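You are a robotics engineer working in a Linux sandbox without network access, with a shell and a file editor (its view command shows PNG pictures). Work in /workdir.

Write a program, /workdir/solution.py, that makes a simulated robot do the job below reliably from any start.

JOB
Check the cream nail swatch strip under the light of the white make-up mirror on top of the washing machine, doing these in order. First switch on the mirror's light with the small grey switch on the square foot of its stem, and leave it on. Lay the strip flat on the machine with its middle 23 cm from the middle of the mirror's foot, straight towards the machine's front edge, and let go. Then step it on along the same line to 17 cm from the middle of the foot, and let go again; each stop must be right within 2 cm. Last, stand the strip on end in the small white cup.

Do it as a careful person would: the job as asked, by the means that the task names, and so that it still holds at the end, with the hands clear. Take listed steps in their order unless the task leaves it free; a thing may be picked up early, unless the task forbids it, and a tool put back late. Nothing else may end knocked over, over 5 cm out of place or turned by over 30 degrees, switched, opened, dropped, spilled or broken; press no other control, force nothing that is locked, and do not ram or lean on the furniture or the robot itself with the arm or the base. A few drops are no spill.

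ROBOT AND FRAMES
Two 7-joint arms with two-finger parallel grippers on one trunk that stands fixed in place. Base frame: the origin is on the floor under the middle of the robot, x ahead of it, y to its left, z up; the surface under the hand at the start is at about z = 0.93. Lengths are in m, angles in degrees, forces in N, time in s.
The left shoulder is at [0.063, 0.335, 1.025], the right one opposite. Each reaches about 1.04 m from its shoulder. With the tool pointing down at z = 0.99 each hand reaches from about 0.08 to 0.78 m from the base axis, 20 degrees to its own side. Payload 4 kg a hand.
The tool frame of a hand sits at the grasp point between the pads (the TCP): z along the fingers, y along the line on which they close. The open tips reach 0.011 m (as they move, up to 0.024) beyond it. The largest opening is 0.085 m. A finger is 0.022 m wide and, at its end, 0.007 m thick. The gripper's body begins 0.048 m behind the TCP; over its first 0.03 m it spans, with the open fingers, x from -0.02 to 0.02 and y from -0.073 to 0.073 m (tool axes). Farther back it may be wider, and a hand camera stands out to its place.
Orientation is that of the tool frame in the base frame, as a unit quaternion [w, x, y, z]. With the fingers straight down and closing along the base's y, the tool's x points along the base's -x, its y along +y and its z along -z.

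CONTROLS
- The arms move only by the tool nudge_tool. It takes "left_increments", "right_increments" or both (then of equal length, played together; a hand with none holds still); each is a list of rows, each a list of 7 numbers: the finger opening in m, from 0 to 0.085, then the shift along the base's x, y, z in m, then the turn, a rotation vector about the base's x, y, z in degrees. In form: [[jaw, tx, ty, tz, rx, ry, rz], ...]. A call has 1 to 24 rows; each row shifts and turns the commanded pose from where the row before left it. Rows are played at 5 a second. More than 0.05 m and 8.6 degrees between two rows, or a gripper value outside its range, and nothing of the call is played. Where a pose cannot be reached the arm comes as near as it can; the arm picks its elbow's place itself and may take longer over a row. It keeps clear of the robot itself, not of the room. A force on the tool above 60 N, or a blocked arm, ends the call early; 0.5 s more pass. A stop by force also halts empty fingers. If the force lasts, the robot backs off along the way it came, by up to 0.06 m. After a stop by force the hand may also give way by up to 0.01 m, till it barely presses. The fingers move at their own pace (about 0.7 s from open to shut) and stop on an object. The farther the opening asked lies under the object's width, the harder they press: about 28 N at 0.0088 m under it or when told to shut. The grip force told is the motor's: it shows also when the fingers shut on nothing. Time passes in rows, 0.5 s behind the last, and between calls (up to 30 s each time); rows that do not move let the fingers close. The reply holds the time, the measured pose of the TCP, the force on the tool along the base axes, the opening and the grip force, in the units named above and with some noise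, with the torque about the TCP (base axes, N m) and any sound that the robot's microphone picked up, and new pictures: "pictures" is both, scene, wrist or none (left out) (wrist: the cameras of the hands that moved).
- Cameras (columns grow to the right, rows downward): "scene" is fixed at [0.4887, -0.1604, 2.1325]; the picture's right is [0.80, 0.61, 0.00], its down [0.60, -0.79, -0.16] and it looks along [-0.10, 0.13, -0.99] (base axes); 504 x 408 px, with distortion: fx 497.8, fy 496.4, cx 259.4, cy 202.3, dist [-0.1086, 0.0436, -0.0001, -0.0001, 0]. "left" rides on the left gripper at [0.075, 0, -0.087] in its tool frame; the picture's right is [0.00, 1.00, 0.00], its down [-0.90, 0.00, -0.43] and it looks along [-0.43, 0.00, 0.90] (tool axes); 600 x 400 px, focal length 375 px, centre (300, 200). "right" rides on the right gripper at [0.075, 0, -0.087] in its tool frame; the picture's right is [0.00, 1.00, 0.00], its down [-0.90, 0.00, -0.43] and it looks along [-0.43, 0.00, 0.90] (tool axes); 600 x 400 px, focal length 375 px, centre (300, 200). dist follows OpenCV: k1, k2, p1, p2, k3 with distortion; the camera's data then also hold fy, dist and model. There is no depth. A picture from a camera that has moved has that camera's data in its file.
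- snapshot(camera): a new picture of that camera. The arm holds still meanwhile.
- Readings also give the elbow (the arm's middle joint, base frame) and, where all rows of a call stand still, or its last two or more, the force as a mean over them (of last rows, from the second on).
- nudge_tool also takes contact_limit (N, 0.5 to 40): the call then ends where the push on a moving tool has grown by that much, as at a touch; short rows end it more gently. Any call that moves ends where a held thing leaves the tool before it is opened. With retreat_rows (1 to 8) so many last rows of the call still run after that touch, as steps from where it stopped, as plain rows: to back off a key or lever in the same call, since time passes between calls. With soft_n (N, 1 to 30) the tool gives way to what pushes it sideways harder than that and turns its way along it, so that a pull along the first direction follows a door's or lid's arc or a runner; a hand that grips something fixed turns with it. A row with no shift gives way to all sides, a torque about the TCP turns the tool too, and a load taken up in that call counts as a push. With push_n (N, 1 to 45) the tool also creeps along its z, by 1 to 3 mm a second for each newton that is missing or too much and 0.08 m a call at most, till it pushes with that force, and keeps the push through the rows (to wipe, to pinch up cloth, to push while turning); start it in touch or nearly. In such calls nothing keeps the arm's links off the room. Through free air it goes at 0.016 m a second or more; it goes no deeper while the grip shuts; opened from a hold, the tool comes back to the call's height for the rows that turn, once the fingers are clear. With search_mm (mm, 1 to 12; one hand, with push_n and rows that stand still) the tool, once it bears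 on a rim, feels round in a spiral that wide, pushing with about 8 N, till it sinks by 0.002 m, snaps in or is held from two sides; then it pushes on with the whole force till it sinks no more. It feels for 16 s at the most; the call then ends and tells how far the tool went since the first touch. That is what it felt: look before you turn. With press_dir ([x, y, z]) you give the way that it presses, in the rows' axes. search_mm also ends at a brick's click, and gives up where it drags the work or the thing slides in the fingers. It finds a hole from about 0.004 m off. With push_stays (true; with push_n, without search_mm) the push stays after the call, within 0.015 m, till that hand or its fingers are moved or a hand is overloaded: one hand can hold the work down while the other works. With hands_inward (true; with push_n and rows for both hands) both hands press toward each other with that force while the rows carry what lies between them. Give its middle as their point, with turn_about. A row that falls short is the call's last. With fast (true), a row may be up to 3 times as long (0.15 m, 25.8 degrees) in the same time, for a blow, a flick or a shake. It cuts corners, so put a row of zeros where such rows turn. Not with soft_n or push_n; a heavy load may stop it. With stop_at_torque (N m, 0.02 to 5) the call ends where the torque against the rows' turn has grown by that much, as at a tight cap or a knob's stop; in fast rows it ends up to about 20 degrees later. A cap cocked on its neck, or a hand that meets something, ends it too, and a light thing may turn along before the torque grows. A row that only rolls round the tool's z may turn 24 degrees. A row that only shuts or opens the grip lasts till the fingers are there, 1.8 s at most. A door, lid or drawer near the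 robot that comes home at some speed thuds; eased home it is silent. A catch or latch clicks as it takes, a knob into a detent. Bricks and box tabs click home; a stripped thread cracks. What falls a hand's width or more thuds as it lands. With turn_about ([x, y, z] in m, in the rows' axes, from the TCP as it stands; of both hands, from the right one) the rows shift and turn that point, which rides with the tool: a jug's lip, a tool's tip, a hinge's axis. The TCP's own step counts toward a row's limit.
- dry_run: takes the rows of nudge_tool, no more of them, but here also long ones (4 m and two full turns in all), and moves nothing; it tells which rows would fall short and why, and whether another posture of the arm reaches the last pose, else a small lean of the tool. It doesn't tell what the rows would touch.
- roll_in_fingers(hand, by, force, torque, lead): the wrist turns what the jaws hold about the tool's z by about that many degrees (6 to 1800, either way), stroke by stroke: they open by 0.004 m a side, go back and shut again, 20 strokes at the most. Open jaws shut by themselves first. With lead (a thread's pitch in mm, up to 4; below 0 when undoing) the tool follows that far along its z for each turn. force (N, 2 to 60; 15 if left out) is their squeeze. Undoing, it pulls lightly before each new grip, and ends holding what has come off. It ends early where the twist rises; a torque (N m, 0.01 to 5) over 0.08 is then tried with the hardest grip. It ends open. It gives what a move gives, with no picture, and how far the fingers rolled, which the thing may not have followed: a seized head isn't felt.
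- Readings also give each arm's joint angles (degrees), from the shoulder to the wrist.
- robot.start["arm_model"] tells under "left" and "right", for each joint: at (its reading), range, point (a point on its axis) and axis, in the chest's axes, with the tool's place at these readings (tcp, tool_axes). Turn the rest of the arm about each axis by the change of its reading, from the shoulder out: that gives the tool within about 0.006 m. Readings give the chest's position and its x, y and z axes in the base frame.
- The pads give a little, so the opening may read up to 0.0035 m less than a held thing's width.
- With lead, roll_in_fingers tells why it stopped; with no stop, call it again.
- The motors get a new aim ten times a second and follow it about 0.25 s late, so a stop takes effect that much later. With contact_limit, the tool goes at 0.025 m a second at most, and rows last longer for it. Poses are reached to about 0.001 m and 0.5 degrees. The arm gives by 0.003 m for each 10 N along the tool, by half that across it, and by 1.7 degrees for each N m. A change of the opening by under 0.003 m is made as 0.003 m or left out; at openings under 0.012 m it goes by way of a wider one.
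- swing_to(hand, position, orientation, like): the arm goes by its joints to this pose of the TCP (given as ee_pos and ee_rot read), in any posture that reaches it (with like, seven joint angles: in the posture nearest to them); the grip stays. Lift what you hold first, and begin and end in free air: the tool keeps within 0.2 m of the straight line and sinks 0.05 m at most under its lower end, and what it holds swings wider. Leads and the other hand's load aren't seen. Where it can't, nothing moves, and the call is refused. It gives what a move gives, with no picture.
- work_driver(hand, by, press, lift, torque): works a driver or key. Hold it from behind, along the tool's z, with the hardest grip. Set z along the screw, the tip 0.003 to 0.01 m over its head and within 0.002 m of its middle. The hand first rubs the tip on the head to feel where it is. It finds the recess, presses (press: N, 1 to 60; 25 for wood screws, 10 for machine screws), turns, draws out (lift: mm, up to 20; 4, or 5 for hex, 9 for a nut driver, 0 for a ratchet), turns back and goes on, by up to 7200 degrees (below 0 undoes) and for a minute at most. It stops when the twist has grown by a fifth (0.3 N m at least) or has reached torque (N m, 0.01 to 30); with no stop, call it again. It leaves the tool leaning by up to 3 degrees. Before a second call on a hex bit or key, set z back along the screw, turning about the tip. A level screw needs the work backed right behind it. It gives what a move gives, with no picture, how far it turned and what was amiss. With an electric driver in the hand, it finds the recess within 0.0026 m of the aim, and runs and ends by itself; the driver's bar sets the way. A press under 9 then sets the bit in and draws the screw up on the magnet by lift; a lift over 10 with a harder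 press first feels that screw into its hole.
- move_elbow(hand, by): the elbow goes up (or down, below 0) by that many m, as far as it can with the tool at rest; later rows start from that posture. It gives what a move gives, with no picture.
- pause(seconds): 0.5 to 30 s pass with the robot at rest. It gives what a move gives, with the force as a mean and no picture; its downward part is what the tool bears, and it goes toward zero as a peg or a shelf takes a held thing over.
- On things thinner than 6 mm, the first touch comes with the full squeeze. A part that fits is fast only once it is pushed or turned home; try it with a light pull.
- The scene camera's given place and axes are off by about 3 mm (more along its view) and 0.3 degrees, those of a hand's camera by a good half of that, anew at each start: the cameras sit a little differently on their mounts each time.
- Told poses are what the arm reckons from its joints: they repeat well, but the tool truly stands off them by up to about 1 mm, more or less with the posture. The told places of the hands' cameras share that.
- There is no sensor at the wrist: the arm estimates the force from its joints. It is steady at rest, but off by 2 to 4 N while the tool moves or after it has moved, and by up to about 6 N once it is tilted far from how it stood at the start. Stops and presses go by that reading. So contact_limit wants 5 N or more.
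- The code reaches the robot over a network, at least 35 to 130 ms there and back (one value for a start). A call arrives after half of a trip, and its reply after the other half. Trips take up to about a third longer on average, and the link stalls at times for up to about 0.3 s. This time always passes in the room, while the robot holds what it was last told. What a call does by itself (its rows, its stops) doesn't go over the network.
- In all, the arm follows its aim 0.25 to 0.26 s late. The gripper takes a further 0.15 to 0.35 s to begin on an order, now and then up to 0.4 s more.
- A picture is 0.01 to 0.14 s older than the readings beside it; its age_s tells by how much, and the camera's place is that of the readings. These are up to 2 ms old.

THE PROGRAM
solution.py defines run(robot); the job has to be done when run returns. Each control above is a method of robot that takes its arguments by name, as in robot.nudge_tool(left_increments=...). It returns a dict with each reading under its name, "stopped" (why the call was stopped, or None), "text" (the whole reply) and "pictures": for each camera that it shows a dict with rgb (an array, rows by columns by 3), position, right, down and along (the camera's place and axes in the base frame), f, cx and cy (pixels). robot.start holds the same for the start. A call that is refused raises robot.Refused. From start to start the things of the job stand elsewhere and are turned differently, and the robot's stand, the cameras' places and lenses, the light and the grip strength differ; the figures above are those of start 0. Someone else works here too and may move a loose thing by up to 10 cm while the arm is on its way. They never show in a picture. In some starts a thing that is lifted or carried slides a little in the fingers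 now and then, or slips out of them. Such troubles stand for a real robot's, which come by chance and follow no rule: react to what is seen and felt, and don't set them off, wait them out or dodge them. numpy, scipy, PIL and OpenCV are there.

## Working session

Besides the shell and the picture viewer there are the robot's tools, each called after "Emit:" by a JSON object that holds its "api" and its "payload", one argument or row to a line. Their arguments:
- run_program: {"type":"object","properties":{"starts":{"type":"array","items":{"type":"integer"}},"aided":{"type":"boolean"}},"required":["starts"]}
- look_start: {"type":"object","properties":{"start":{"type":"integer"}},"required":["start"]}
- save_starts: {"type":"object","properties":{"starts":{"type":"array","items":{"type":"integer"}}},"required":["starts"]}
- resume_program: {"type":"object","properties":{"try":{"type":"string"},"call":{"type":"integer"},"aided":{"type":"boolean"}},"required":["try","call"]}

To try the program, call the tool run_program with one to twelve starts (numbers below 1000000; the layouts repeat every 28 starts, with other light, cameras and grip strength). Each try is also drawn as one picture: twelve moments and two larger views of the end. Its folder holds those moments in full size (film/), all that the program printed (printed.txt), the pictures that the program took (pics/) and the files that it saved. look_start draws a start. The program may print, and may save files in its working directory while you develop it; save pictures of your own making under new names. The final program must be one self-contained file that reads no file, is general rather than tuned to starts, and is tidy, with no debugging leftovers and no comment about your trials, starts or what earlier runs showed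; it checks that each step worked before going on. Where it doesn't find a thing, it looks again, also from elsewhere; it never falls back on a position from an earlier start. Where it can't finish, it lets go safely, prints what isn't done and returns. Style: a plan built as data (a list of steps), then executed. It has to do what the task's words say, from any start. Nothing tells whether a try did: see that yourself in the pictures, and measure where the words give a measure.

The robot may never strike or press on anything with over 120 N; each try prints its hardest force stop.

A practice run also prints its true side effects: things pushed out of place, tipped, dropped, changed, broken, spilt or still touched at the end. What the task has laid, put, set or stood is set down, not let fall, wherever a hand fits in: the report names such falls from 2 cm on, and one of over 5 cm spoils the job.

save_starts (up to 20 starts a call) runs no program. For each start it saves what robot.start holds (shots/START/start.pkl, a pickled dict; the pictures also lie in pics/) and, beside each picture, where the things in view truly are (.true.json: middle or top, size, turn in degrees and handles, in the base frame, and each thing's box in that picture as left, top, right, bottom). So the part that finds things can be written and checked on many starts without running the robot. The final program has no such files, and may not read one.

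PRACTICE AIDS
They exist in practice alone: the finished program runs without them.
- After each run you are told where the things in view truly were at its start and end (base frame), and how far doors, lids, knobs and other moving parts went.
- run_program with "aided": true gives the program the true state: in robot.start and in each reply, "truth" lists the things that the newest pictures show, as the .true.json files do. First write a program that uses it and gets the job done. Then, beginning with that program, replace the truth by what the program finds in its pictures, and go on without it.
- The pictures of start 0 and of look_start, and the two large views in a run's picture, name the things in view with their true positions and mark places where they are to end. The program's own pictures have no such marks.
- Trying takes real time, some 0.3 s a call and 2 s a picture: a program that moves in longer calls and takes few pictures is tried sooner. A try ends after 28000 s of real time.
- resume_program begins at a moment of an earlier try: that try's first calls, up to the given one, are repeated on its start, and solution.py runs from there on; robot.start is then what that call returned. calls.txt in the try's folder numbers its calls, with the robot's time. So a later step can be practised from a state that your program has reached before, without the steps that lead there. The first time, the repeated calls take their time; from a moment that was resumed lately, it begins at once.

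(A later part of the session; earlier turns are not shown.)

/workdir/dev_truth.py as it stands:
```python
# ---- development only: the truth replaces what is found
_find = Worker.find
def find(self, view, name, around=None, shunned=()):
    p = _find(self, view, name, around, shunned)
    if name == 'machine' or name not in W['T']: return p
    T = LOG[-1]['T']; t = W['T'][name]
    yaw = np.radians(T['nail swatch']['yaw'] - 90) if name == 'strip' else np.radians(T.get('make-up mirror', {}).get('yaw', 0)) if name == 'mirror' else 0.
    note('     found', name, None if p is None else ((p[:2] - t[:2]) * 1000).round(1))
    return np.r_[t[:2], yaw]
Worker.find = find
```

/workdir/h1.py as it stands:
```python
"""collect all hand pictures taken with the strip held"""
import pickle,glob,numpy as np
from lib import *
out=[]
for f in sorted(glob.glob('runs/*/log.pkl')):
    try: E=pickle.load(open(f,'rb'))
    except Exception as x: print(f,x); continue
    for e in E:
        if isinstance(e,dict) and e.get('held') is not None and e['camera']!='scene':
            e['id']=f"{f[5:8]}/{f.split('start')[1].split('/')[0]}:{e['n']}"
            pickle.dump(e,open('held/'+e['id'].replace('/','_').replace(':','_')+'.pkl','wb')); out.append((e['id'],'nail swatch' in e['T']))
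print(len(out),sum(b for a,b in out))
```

Emit:
{"api": "run_program", "payload": {
  "starts": [2801,2804,2806,2809,2812,2815,2819,2822],
  "aided": true
}}

```text
start 2801: the program ran to its end; ended at 89 s after 29 calls; force stops 0; side effects: none; picture: runs/038_start2801/film.png
truly, at the start (base frame, m): mirror light switch middle [0.748, -0.02, 0.958], turned to -0.0 degrees (shut 0.0, open 24.0); nail swatch middle [0.428, -0.126, 0.937], turned 90.0 degrees; washer top top [0.625, 0.025, 0.93], turned -90.0 degrees; rinsing cup middle [0.457, 0.168, 0.968], turned 11.0 degrees; washer soap drawer middle [0.377, 0.241, 0.85], slid to 0.0 (shut 0.0, open 0.2); washer power button middle [0.294, -0.155, 0.84], slid to -0.0 (shut 0.0, open 0.002); washer program dial middle [0.286, 0.03, 0.856], turned to -0.0 degrees (shut 0.0, open 315.0); washer start button middle [0.294, -0.26, 0.84], slid to -0.0 (shut 0.0, open 0.002); make-up mirror head middle [0.711, 0.039, 1.13], turned to 0.0 degrees (shut 0.0, open 60.0); make-up mirror lid middle [0.681, -0.023, 0.956], turned to -0.0 degrees (shut 0.0, open 92.0)
truly, at the end (base frame, m): mirror light switch middle [0.748, -0.02, 0.958], turned to -0.0 degrees (shut 0.0, open 24.0); nail swatch middle [0.458, 0.168, 0.989], turned 170.0 degrees; washer top top [0.625, 0.025, 0.93], turned -90.0 degrees; rinsing cup middle [0.457, 0.168, 0.968], turned 12.0 degrees; lint screen middle [0.45, -0.49, 0.954], turned 0.0 degrees; dryer water tank middle [0.368, -0.432, 0.848], slid to 0.0 (shut 0.0, open 0.2); lint ball middle [0.42, -0.65, 0.935], turned 150.0 degrees; lint ball middle [0.39, -0.69, 0.935], turned 0.0 degrees; washer soap drawer middle [0.377, 0.241, 0.85], slid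 to 0.0 (shut 0.0, open 0.2); dryer program dial middle [0.286, -0.645, 0.856], turned to -0.0 degrees (shut 0.0, open 315.0); lint ball middle [0.52, -0.68, 0.935], turned 100.0 degrees; lint ball middle [0.45, -0.73, 0.935], turned 50.0 degrees
truly, parts that move: mirror light switch turns from 0 (shut) to 24 (open) degrees: -0 at the start, -0 to -0 on the way, -0 at the end; washer soap drawer slides from 0 (shut) to 200 (open) mm: 0 at the start, 0 to 0 on the way, 0 at the end; washer power button slides from 0 (shut) to 2 (open) mm: -0 at the start, -0 to -0 on the way, -0 at the end; washer program dial turns from 0 (shut) to 315 (open) degrees: -0 at the start, -0 to -0 on the way, -0 at the end; washer start button slides from 0 (shut) to 2 (open) mm: -0 at the start, -0 to -0 on the way, -0 at the end; make-up mirror head turns from 0 (shut) to 60 (open) degrees: 0 at the start, 0 to 0 on the way, 0 at the end; make-up mirror lid turns from 0 (shut) to 92 (open) degrees: -0 at the start, -0 to -0 on the way, -0 at the end; dryer water tank slides from 0 (shut) to 200 (open) mm: 0 at the start, 0 to 0 on the way, 0 at the end

start 2804: the program ran to its end; ended at 84 s after 34 calls; force stops 0; side effects: none; picture: runs/038_start2804/film.png
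truly, at the start (base frame, m): mirror light switch middle [0.904, -0.075, 0.958], turned to -0.0 degrees (shut 0.0, open 24.0); nail swatch middle [0.779, -0.194, 0.937], turned 90.0 degrees; washer top top [0.675, -0.025, 0.93], turned -90.0 degrees; rinsing cup middle [0.834, 0.167, 0.968], turned -16.0 degrees; washer power button middle [0.344, -0.205, 0.84], slid to -0.0 (shut 0.0, open 0.002); washer soap drawer middle [0.427, 0.191, 0.85], slid to 0.0 (shut 0.0, open 0.2); washer program dial middle [0.336, -0.02, 0.856], turned to -0.0 degrees (shut 0.0, open 315.0); washer start button middle [0.344, -0.31, 0.84], slid to -0.0 (shut 0.0, open 0.002)
truly, at the end (base frame, m): mirror light switch middle [0.904, -0.075, 0.958], turned to -0.0 degrees (shut 0.0, open 24.0); nail swatch middle [0.831, 0.164, 0.989], turned -130.0 degrees; washer top top [0.675, -0.025, 0.93], turned -90.0 degrees; rinsing cup middle [0.834, 0.167, 0.968], turned -16.0 degrees; lint screen middle [0.5, -0.54, 0.954], turned 0.0 degrees; dryer water tank middle [0.418, -0.482, 0.848], slid to 0.0 (shut 0.0, open 0.2); lint ball middle [0.47, -0.7, 0.935], turned 150.0 degrees; washer soap drawer middle [0.427, 0.191, 0.85], slid to 0.0 (shut 0.0, open 0.2); lint ball middle [0.44, -0.74, 0.935], turned 0.0 degrees; dryer program dial middle [0.336, -0.695, 0.856], turned to -0.0 degrees (shut 0.0, open 315.0); lint ball middle [0.57, -0.73, 0.935], turned 100.0 degrees
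truly, parts that move: mirror light switch turns from 0 (shut) to 24 (open) degrees: -0 at the start, -0 to -0 on the way, -0 at the end; washer power button slides from 0 (shut) to 2 (open) mm: -0 at the start, -0 to -0 on the way, -0 at the end; washer soap drawer slides from 0 (shut) to 200 (open) mm: 0 at the start, 0 to 0 on the way, 0 at the end; washer program dial turns from 0 (shut) to 315 (open) degrees: -0 at the start, -0 to -0 on the way, -0 at the end; washer start button slides from 0 (shut) to 2 (open) mm: -0 at the start, -0 to -0 on the way, -0 at the end; dryer water tank slides from 0 (shut) to 200 (open) mm: 0 at the start, 0 to 0 on the way, 0 at the end; dryer program dial turns from 0 (shut) to 315 (open) degrees: -0 at the start, -0 to -0 on the way, -0 at the end; make-up mirror lid turns from 0 (shut) to 92 (open) degrees: -0 at the start, -0 to -0 on the way, -0 at the end

start 2806: the program ran to its end; ended at 113 s after 50 calls; force stops 0; side effects: none; picture: runs/038_start2806/film.png
truly, at the start (base frame, m): mirror light switch middle [0.682, -0.107, 0.958], turned to -0.0 degrees (shut 0.0, open 24.0); nail swatch middle [0.408, -0.264, 0.937], turned 90.0 degrees; washer top top [0.675, -0.025, 0.93], turned -90.0 degrees; rinsing cup middle [0.448, 0.135, 0.968], turned 113.0 degrees; make-up mirror head middle [0.645, -0.048, 1.13], turned to 0.0 degrees (shut 0.0, open 60.0); washer program dial middle [0.336, -0.02, 0.856], turned to -0.0 degrees (shut 0.0, open 315.0); washer power button middle [0.344, -0.205, 0.84], slid to -0.0 (shut 0.0, open 0.002); washer soap drawer middle [0.427, 0.191, 0.85], slid to 0.0 (shut 0.0, open 0.2); make-up mirror lid middle [0.615, -0.11, 0.956], turned to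 -0.0 degrees (shut 0.0, open 92.0); make-up mirror middle [0.645, -0.074, 1.03], turned 0.0 degrees; washer start button middle [0.344, -0.31, 0.84], slid to -0.0 (shut 0.0, open 0.002)
truly, at the end (base frame, m): mirror light switch middle [0.682, -0.107, 0.958], turned to -0.0 degrees (shut 0.0, open 24.0); nail swatch middle [0.445, 0.136, 0.989], turned -150.0 degrees; washer top top [0.675, -0.025, 0.93], turned -90.0 degrees; rinsing cup middle [0.449, 0.135, 0.968], turned 113.0 degrees; lint screen middle [0.5, -0.54, 0.954], turned 0.0 degrees; dryer water tank middle [0.418, -0.482, 0.848], slid to 0.0 (shut 0.0, open 0.2); washer soap drawer middle [0.427, 0.191, 0.85], slid to 0.0 (shut 0.0, open 0.2); dryer program dial middle [0.336, -0.695, 0.856], turned to -0.0 degrees (shut 0.0, open 315.0); water heater dial middle [0.485, 0.748, 0.96], turned to 90.0 degrees (shut 0.0, open 180.0); gel polish pot middle [0.687, -0.31, 0.939], turned 0.0 degrees
truly, parts that move: mirror light switch turns from 0 (shut) to 24 (open) degrees: -0 at the start, -0 to -0 on the way, -0 at the end; make-up mirror head turns from 0 (shut) to 60 (open) degrees: 0 at the start, 0 to 0 on the way, 0 at the end; washer program dial turns from 0 (shut) to 315 (open) degrees: -0 at the start, -0 to -0 on the way, -0 at the end; washer power button slides from 0 (shut) to 2 (open) mm: -0 at the start, -0 to -0 on the way, -0 at the end; washer soap drawer slides from 0 (shut) to 200 (open) mm: 0 at the start, 0 to 0 on the way, 0 at the end; make-up mirror lid turns from 0 (shut) to 92 (open) degrees: -0 at the start, -0 to -0 on the way, -0 at the end; washer start button slides from 0 (shut) to 2 (open) mm: -0 at the start, -0 to -0 on the way, -0 at the end; water heater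 dial turns from 0 (shut) to 180 (open) degrees: 90 at the start, 90 to 90 on the way, 90 at the end

start 2809: the program ran to its end; ended at 73 s after 33 calls; force stops 0; side effects: none; picture: runs/038_start2809/film.png
truly, at the start (base frame, m): mirror light switch middle [0.777, -0.159, 0.958], turned to -0.0 degrees (shut 0.0, open 24.0); nail swatch middle [0.516, -0.217, 0.937], turned 90.0 degrees; washer top top [0.625, -0.025, 0.93], turned -90.0 degrees; rinsing cup middle [0.534, 0.099, 0.968], turned 66.0 degrees; washer program dial middle [0.286, -0.02, 0.856], turned to -0.0 degrees (shut 0.0, open 315.0); washer power button middle [0.294, -0.205, 0.84], slid to -0.0 (shut 0.0, open 0.002); washer start button middle [0.294, -0.31, 0.84], slid to -0.0 (shut 0.0, open 0.002); washer soap drawer middle [0.377, 0.191, 0.85], slid to 0.0 (shut 0.0, open 0.2); make-up mirror head middle [0.74, -0.1, 1.13], turned to 0.0 degrees (shut 0.0, open 60.0); gel polish pot middle [0.607, -0.31, 0.939], turned 0.0 degrees
truly, at the end (base frame, m): mirror light switch middle [0.777, -0.159, 0.958], turned to -0.0 degrees (shut 0.0, open 24.0); nail swatch middle [0.534, 0.099, 0.989], turned -89.0 degrees; washer top top [0.625, -0.025, 0.93], turned -90.0 degrees; rinsing cup middle [0.534, 0.099, 0.968], turned 66.0 degrees; lint screen middle [0.45, -0.54, 0.954], turned 0.0 degrees; dryer water tank middle [0.368, -0.482, 0.848], slid to 0.0 (shut 0.0, open 0.2); gel polish pot middle [0.607, -0.31, 0.939], turned 0.0 degrees; washer power button middle [0.294, -0.205, 0.84], slid to -0.0 (shut 0.0, open 0.002); washer soap drawer middle [0.377, 0.191, 0.85], slid to 0.0 (shut 0.0, open 0.2); dryer program dial middle [0.286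, -0.695, 0.856], turned to -0.0 degrees (shut 0.0, open 315.0)
truly, parts that move: mirror light switch turns from 0 (shut) to 24 (open) degrees: -0 at the start, -0 to -0 on the way, -0 at the end; washer program dial turns from 0 (shut) to 315 (open) degrees: -0 at the start, -0 to -0 on the way, -0 at the end; washer power button slides from 0 (shut) to 2 (open) mm: -0 at the start, -0 to -0 on the way, -0 at the end; washer start button slides from 0 (shut) to 2 (open) mm: -0 at the start, -0 to -0 on the way, -0 at the end; washer soap drawer slides from 0 (shut) to 200 (open) mm: 0 at the start, 0 to 0 on the way, 0 at the end; make-up mirror head turns from 0 (shut) to 60 (open) degrees: 0 at the start, 0 to 0 on the way, 0 at the end; dryer water tank slides from 0 (shut) to 200 (open) mm: 0 at the start, 0 to 0 on the way, 0 at the end; make-up mirror lid turns from 0 (shut) to 92 (open) degrees: -0 at the start, -0 to -0 on the way, -0 at the end

start 2812: the program ran to its end; ended at 80 s after 33 calls; force stops 0; side effects: none; picture: runs/038_start2812/film.png
truly, at the start (base frame, m): mirror light switch middle [0.712, -0.001, 0.958], turned to -0.0 degrees (shut 0.0, open 24.0); nail swatch middle [0.52, -0.051, 0.937], turned 90.0 degrees; washer top top [0.625, -0.025, 0.93], turned -90.0 degrees; rinsing cup middle [0.461, 0.158, 0.968], turned 123.0 degrees; make-up mirror head middle [0.675, 0.058, 1.13], turned to 0.0 degrees (shut 0.0, open 60.0); washer program dial middle [0.286, -0.02, 0.856], turned to -0.0 degrees (shut 0.0, open 315.0); washer power button middle [0.294, -0.205, 0.84], slid to -0.0 (shut 0.0, open 0.002); washer soap drawer middle [0.377, 0.191, 0.85], slid to 0.0 (shut 0.0, open 0.2); make-up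 mirror lid middle [0.645, -0.004, 0.956], turned to -0.0 degrees (shut 0.0, open 92.0); washer start button middle [0.294, -0.31, 0.84], slid to -0.0 (shut 0.0, open 0.002); gel polish pot middle [0.611, -0.31, 0.939], turned 0.0 degrees; make-up mirror middle [0.675, 0.032, 1.03], turned 0.0 degrees
truly, at the end (base frame, m): mirror light switch middle [0.712, -0.001, 0.958], turned to -0.0 degrees (shut 0.0, open 24.0); nail swatch middle [0.463, 0.161, 0.989], turned -69.0 degrees; washer top top [0.625, -0.025, 0.93], turned -90.0 degrees; rinsing cup middle [0.461, 0.158, 0.968], turned 123.0 degrees; lint screen middle [0.45, -0.54, 0.954], turned 0.0 degrees; dryer water tank middle [0.368, -0.482, 0.848], slid to 0.0 (shut 0.0, open 0.2); lint ball middle [0.42, -0.7, 0.935], turned 150.0 degrees; gel polish pot middle [0.611, -0.31, 0.939], turned 0.0 degrees; washer soap drawer middle [0.377, 0.191, 0.85], slid to 0.0 (shut 0.0, open 0.2); lint ball middle [0.39, -0.74, 0.935], turned 0.0 degrees; water heater dial middle [0.435, 0.748, 0.96], turned to 90.0 degrees (shut 0.0, open 180.0); dryer program dial middle [0.286, -0.695, 0.856], turned to -0.0 degrees (shut 0.0, open 315.0); lint ball middle [0.52, -0.73, 0.935], turned 100.0 degrees; lint ball middle [0.45, -0.78, 0.935], turned 50.0 degrees
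truly, parts that move: mirror light switch turns from 0 (shut) to 24 (open) degrees: -0 at the start, -0 to -0 on the way, -0 at the end; make-up mirror head turns from 0 (shut) to 60 (open) degrees: 0 at the start, 0 to 0 on the way, 0 at the end; washer program dial turns from 0 (shut) to 315 (open) degrees: -0 at the start, -0 to -0 on the way, -0 at the end; washer power button slides from 0 (shut) to 2 (open) mm: -0 at the start, -0 to -0 on the way, -0 at the end; washer soap drawer slides from 0 (shut) to 200 (open) mm: 0 at the start, 0 to 0 on the way, 0 at the end; make-up mirror lid turns from 0 (shut) to 92 (open) degrees: -0 at the start, -0 to -0 on the way, -0 at the end; washer start button slides from 0 (shut) to 2 (open) mm: -0 at the start, -0 to -0 on the way, -0 at the end; water heater dial turns from 0 (shut) to 180 (open) degrees: 90 at the start, 90 to 90 on the way, 90 at the end

start 2815: the program ran to its end; ended at 144 s after 56 calls; force stops 0; side effects: none; picture: runs/038_start2815/film.png
truly, at the start (base frame, m): mirror light switch middle [0.78, -0.113, 0.958], turned to -0.0 degrees (shut 0.0, open 24.0); nail swatch middle [0.526, -0.113, 0.937], turned 90.0 degrees; washer top top [0.675, 0.025, 0.93], turned -90.0 degrees; rinsing cup middle [0.652, 0.18, 0.968], turned 108.0 degrees; washer program dial middle [0.336, 0.03, 0.856], turned to -0.0 degrees (shut 0.0, open 315.0); washer power button middle [0.344, -0.155, 0.84], slid to -0.0 (shut 0.0, open 0.002); washer start button middle [0.344, -0.26, 0.84], slid to -0.0 (shut 0.0, open 0.002); washer soap drawer middle [0.427, 0.241, 0.85], slid to 0.0 (shut 0.0, open 0.2); gel polish pot middle [0.62, -0.223, 0.939], turned 0.0 degrees; make-up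 mirror head middle [0.743, -0.054, 1.13], turned to 0.0 degrees (shut 0.0, open 60.0); make-up mirror lid middle [0.713, -0.116, 0.956], turned to -0.0 degrees (shut 0.0, open 92.0); dryer water tank middle [0.418, -0.432, 0.848], slid to 0.0 (shut 0.0, open 0.2); lint screen middle [0.5, -0.49, 0.954], turned 0.0 degrees
truly, at the end (base frame, m): mirror light switch middle [0.78, -0.113, 0.958], turned to -0.0 degrees (shut 0.0, open 24.0); nail swatch middle [0.648, 0.181, 0.989], turned -130.0 degrees; washer top top [0.675, 0.025, 0.93], turned -90.0 degrees; rinsing cup middle [0.652, 0.18, 0.968], turned 108.0 degrees; lint screen middle [0.5, -0.49, 0.954], turned 0.0 degrees; dryer water tank middle [0.418, -0.432, 0.848], slid to 0.0 (shut 0.0, open 0.2); lint ball middle [0.47, -0.65, 0.935], turned 150.0 degrees; lint ball middle [0.44, -0.69, 0.935], turned 0.0 degrees; washer soap drawer middle [0.427, 0.241, 0.85], slid to 0.0 (shut 0.0, open 0.2); dryer program dial middle [0.336, -0.645, 0.856], turned to -0.0 degrees (shut 0.0, open 315.0); gel polish pot middle [0.62, -0.223, 0.939], turned 0.0 degrees
truly, parts that move: mirror light switch turns from 0 (shut) to 24 (open) degrees: -0 at the start, -0 to -0 on the way, -0 at the end; washer program dial turns from 0 (shut) to 315 (open) degrees: -0 at the start, -0 to -0 on the way, -0 at the end; washer power button slides from 0 (shut) to 2 (open) mm: -0 at the start, -0 to -0 on the way, -0 at the end; washer start button slides from 0 (shut) to 2 (open) mm: -0 at the start, -0 to -0 on the way, -0 at the end; washer soap drawer slides from 0 (shut) to 200 (open) mm: 0 at the start, 0 to 0 on the way, 0 at the end; make-up mirror head turns from 0 (shut) to 60 (open) degrees: 0 at the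 start, 0 to 0 on the way, 0 at the end; make-up mirror lid turns from 0 (shut) to 92 (open) degrees: -0 at the start, -0 to -0 on the way, -0 at the end; dryer water tank slides from 0 (shut) to 200 (open) mm: 0 at the start, 0 to 0 on the way, 0 at the end
SB pivots: stopped in row 5 (left hand): the held thing left the tool; the commanded pose is now the measured one

start 2819: the program ran to its end; ended at 211 s after 66 calls; force stops 0; side effects: none; picture: runs/038_start2819/film.png
truly, at the start (base frame, m): mirror light switch middle [0.818, -0.123, 0.958], turned to -0.0 degrees (shut 0.0, open 24.0); nail swatch middle [0.44, -0.041, 0.937], turned 90.0 degrees; washer top top [0.625, -0.075, 0.93], turned -90.0 degrees; rinsing cup middle [0.498, 0.135, 0.968], turned 165.0 degrees; washer soap drawer middle [0.377, 0.141, 0.85], slid to 0.0 (shut 0.0, open 0.2); washer program dial middle [0.286, -0.07, 0.856], turned to -0.0 degrees (shut 0.0, open 315.0); gel polish pot middle [0.57, -0.265, 0.939], turned 0.0 degrees; washer power button middle [0.294, -0.255, 0.84], slid to -0.0 (shut 0.0, open 0.002); washer start button middle [0.294, -0.36, 0.84], slid to -0.0 (shut 0.0, open 0.002)
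truly, at the end (base frame, m): mirror light switch middle [0.818, -0.123, 0.958], turned to -0.0 degrees (shut 0.0, open 24.0); nail swatch middle [0.498, 0.142, 0.989], turned -10.0 degrees; washer top top [0.625, -0.075, 0.93], turned -90.0 degrees; rinsing cup middle [0.499, 0.137, 0.968], turned 166.0 degrees; lint screen middle [0.45, -0.59, 0.954], turned 0.0 degrees; dryer water tank middle [0.368, -0.532, 0.848], slid to 0.0 (shut 0.0, open 0.2); gel polish pot middle [0.57, -0.265, 0.939], turned 0.0 degrees; lint ball middle [0.42, -0.75, 0.935], turned 150.0 degrees; washer soap drawer middle [0.377, 0.141, 0.85], slid to 0.0 (shut 0.0, open 0.2); dryer program dial middle [0.286, -0.745, 0.856], turned to -0.0 degrees (shut 0.0, open 315.0)
truly, parts that move: mirror light switch turns from 0 (shut) to 24 (open) degrees: -0 at the start, -0 to -0 on the way, -0 at the end; washer soap drawer slides from 0 (shut) to 200 (open) mm: 0 at the start, 0 to 0 on the way, 0 at the end; washer program dial turns from 0 (shut) to 315 (open) degrees: -0 at the start, -0 to -0 on the way, -0 at the end; washer power button slides from 0 (shut) to 2 (open) mm: -0 at the start, -0 to -0 on the way, -0 at the end; washer start button slides from 0 (shut) to 2 (open) mm: -0 at the start, -0 to -0 on the way, -0 at the end; dryer water tank slides from 0 (shut) to 200 (open) mm: 0 at the start, 0 to 0 on the way, 0 at the end; dryer program dial turns from 0 (shut) to 315 (open) degrees: -0 at the start, -0 to -0 on the way, -0 at the end; make-up mirror lid turns from 0 (shut) to 92 (open) degrees: -0 at the start, -0 to -0 on the way, -0 at the end
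SB pivots: stopped in row 16 (right hand): the held thing left the tool; the commanded pose is now the measured one

start 2822: the program ran to its end; ended at 133 s after 64 calls; force stops 0; side effects: none; picture: runs/038_start2822/film.png
truly, at the start (base frame, m): mirror light switch middle [0.663, 0.075, 0.958], turned to -0.0 degrees (shut 0.0, open 24.0); nail swatch middle [0.361, -0.307, 0.937], turned 90.0 degrees; washer top top [0.625, -0.025, 0.93], turned -90.0 degrees; rinsing cup middle [0.608, 0.228, 0.968], turned -113.0 degrees; make-up mirror head middle [0.626, 0.134, 1.13], turned to 0.0 degrees (shut 0.0, open 60.0); washer soap drawer middle [0.377, 0.191, 0.85], slid to 0.0 (shut 0.0, open 0.2); gel polish pot middle [0.57, -0.233, 0.939], turned 0.0 degrees; washer program dial middle [0.286, -0.02, 0.856], turned to -0.0 degrees (shut 0.0, open 315.0); make-up mirror lid middle [0.596, 0.072, 0.956], turned to -0.0 degrees (shut 0.0, open 92.0); washer power button middle [0.294, -0.205, 0.84], slid to -0.0 (shut 0.0, open 0.002); make-up mirror middle [0.626, 0.108, 1.03], turned 0.0 degrees; washer start button middle [0.294, -0.31, 0.84], slid to -0.0 (shut 0.0, open 0.002)
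truly, at the end (base frame, m): mirror light switch middle [0.663, 0.075, 0.958], turned to -0.0 degrees (shut 0.0, open 24.0); nail swatch middle [0.61, 0.228, 0.989], turned -151.0 degrees; washer top top [0.625, -0.025, 0.93], turned -90.0 degrees; rinsing cup middle [0.608, 0.228, 0.968], turned -113.0 degrees; lint screen middle [0.45, -0.54, 0.954], turned 0.0 degrees; dryer water tank middle [0.368, -0.482, 0.848], slid to 0.0 (shut 0.0, open 0.2); gel polish pot middle [0.57, -0.233, 0.939], turned 0.0 degrees; washer soap drawer middle [0.377, 0.191, 0.85], slid to 0.0 (shut 0.0, open 0.2); dryer program dial middle [0.286, -0.695, 0.856], turned to -0.0 degrees (shut 0.0, open 315.0); make-up mirror head middle [0.626, 0.134, 1.13], turned to 0.0 degrees (shut 0.0, open 60.0); lint ball middle [0.45, -0.78, 0.935], turned 50.0 degrees
truly, parts that move: mirror light switch turns from 0 (shut) to 24 (open) degrees: -0 at the start, -0 to -0 on the way, -0 at the end; make-up mirror head turns from 0 (shut) to 60 (open) degrees: 0 at the start, 0 to 0 on the way, 0 at the end; washer soap drawer slides from 0 (shut) to 200 (open) mm: 0 at the start, 0 to 0 on the way, 0 at the end; washer program dial turns from 0 (shut) to 315 (open) degrees: -0 at the start, -0 to -0 on the way, -0 at the end; make-up mirror lid turns from 0 (shut) to 92 (open) degrees: -0 at the start, -0 to -0 on the way, -0 at the end; washer power button slides from 0 (shut) to 2 (open) mm: -0 at the start, -0 to -0 on the way, -0 at the end; washer start button slides from 0 (shut) to 2 (open) mm: -0 at the start, -0 to -0 on the way, -0 at the end; dryer water tank slides from 0 (shut) to 200 (open) mm: 0 at the start, 0 to 0 on the way, 0 at the end
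```

```bash
cd /workdir; cp final_v5.py solution.py; export OMP_NUM_THREADS=1; python h1.py; ls held | grep -c ^038
```

```text
305 305
46
```

```bash
cd /workdir; ls; wc -l src/*.py; md5sum solution.py final_v5.py; cat mk.sh
```

```text
A.pkl
D.pkl
L.py
bad.txt
brief.py
c1.png
c2.png
cand_cup.pkl
cand_mirror.pkl
cand_strip.pkl
crop.py
dev.py
dev_look.py
dev_pivot.py
dev_replay.py
dev_slip.py
dev_stand.py
dev_truth.py
drops.py
e1.py
e10.py
e11.py
e12.py
e13.py
e14.pkl
e14.py
e15.py
e16.py
e17.py
e18.py
e19.py
e2.py
e20.pkl
e20.py
e21.py
e22.py
e3.py
e30.py
e31.out
e31.pkl
e31.py
e32.py
e33.py
e34.py
e35.py
e36.py
e37.py
e38.py
e39.pkl
e39.py
e4.py
e40.py
e41.py
e42.py
e43.py
e44.pkl
e44.py
e45.py
e46.py
e47.py
e48.py
e49.py
e5.py
e50.pkl
e50.py
e51.py
e6.py
e7.py
e8.py
e9.py
ed.py
ed_a.py
ed_b.py
ed_c.py
ed_d.py
final_v2.py
final_v3.py
final_v4.py
final_v5.py
geo.py
h1.py
h10.py
h2.py
h3.py
h4.pkl
h4.py
h5.py
h6.py
h7.py
h8.py
h9.py
hd.py
held
incup.pkl
kin.py
lib.py
libA.py
libB.py
libC.py
libD.py
libE.py
lib_old.py
m.py
m1.png
m2.png
mk.sh
mont.py
moves.py
mv.py
o1.txt
o2.txt
p1.py
p2.py
p3.py
p4.pkl
p4.py
p5.py
p6.py
p7.py
p8.py
p9.py
p9_0.out
p9_0.pkl
pics
q1.py
q2.py
q3.py
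q4.out
q4.pkl
q4.py
q5.py
r_cup.png
r_mirror.png
r_strip.png
runs
s1.py
s10.py
s11.py
s12.py
s12a.pkl
s12b.pkl
s12c.pkl
s13.py
s14.py
s15.py
s16.py
s17.py
s18.py
s19.py
s2.py
s3.py
s4.py
s5.py
s6.py
s7.py
s8.py
s9.py
shots
solution.py
src
src_v1
src_v2
src_v3
src_v4
src_v5
start0
stops.py
t1.py
t2.py
t3.py
t4.py
t5.py
t6.py
tab.py
tab2.py
tr.py
truestops.py
v1.py
v2.py
v3.py
  113 src/1_base.py
  351 src/2_see.py
   77 src/3_arm.py
  275 src/4_plan.py
  525 src/5_job.py
 1341 total
017989f2777224e55b386b964ce48b22  solution.py
017989f2777224e55b386b964ce48b22  final_v5.py
#!/bin/sh
cd /workdir; cat src/*.py > lib.py
if [ "$1" = final ]; then cp lib.py solution.py; elif [ "$1" = truth ]; then cat lib.py dev.py dev_truth.py > solution.py; else cat lib.py dev.py > solution.py; fi
python -c "import solution"; wc -l lib.py
```

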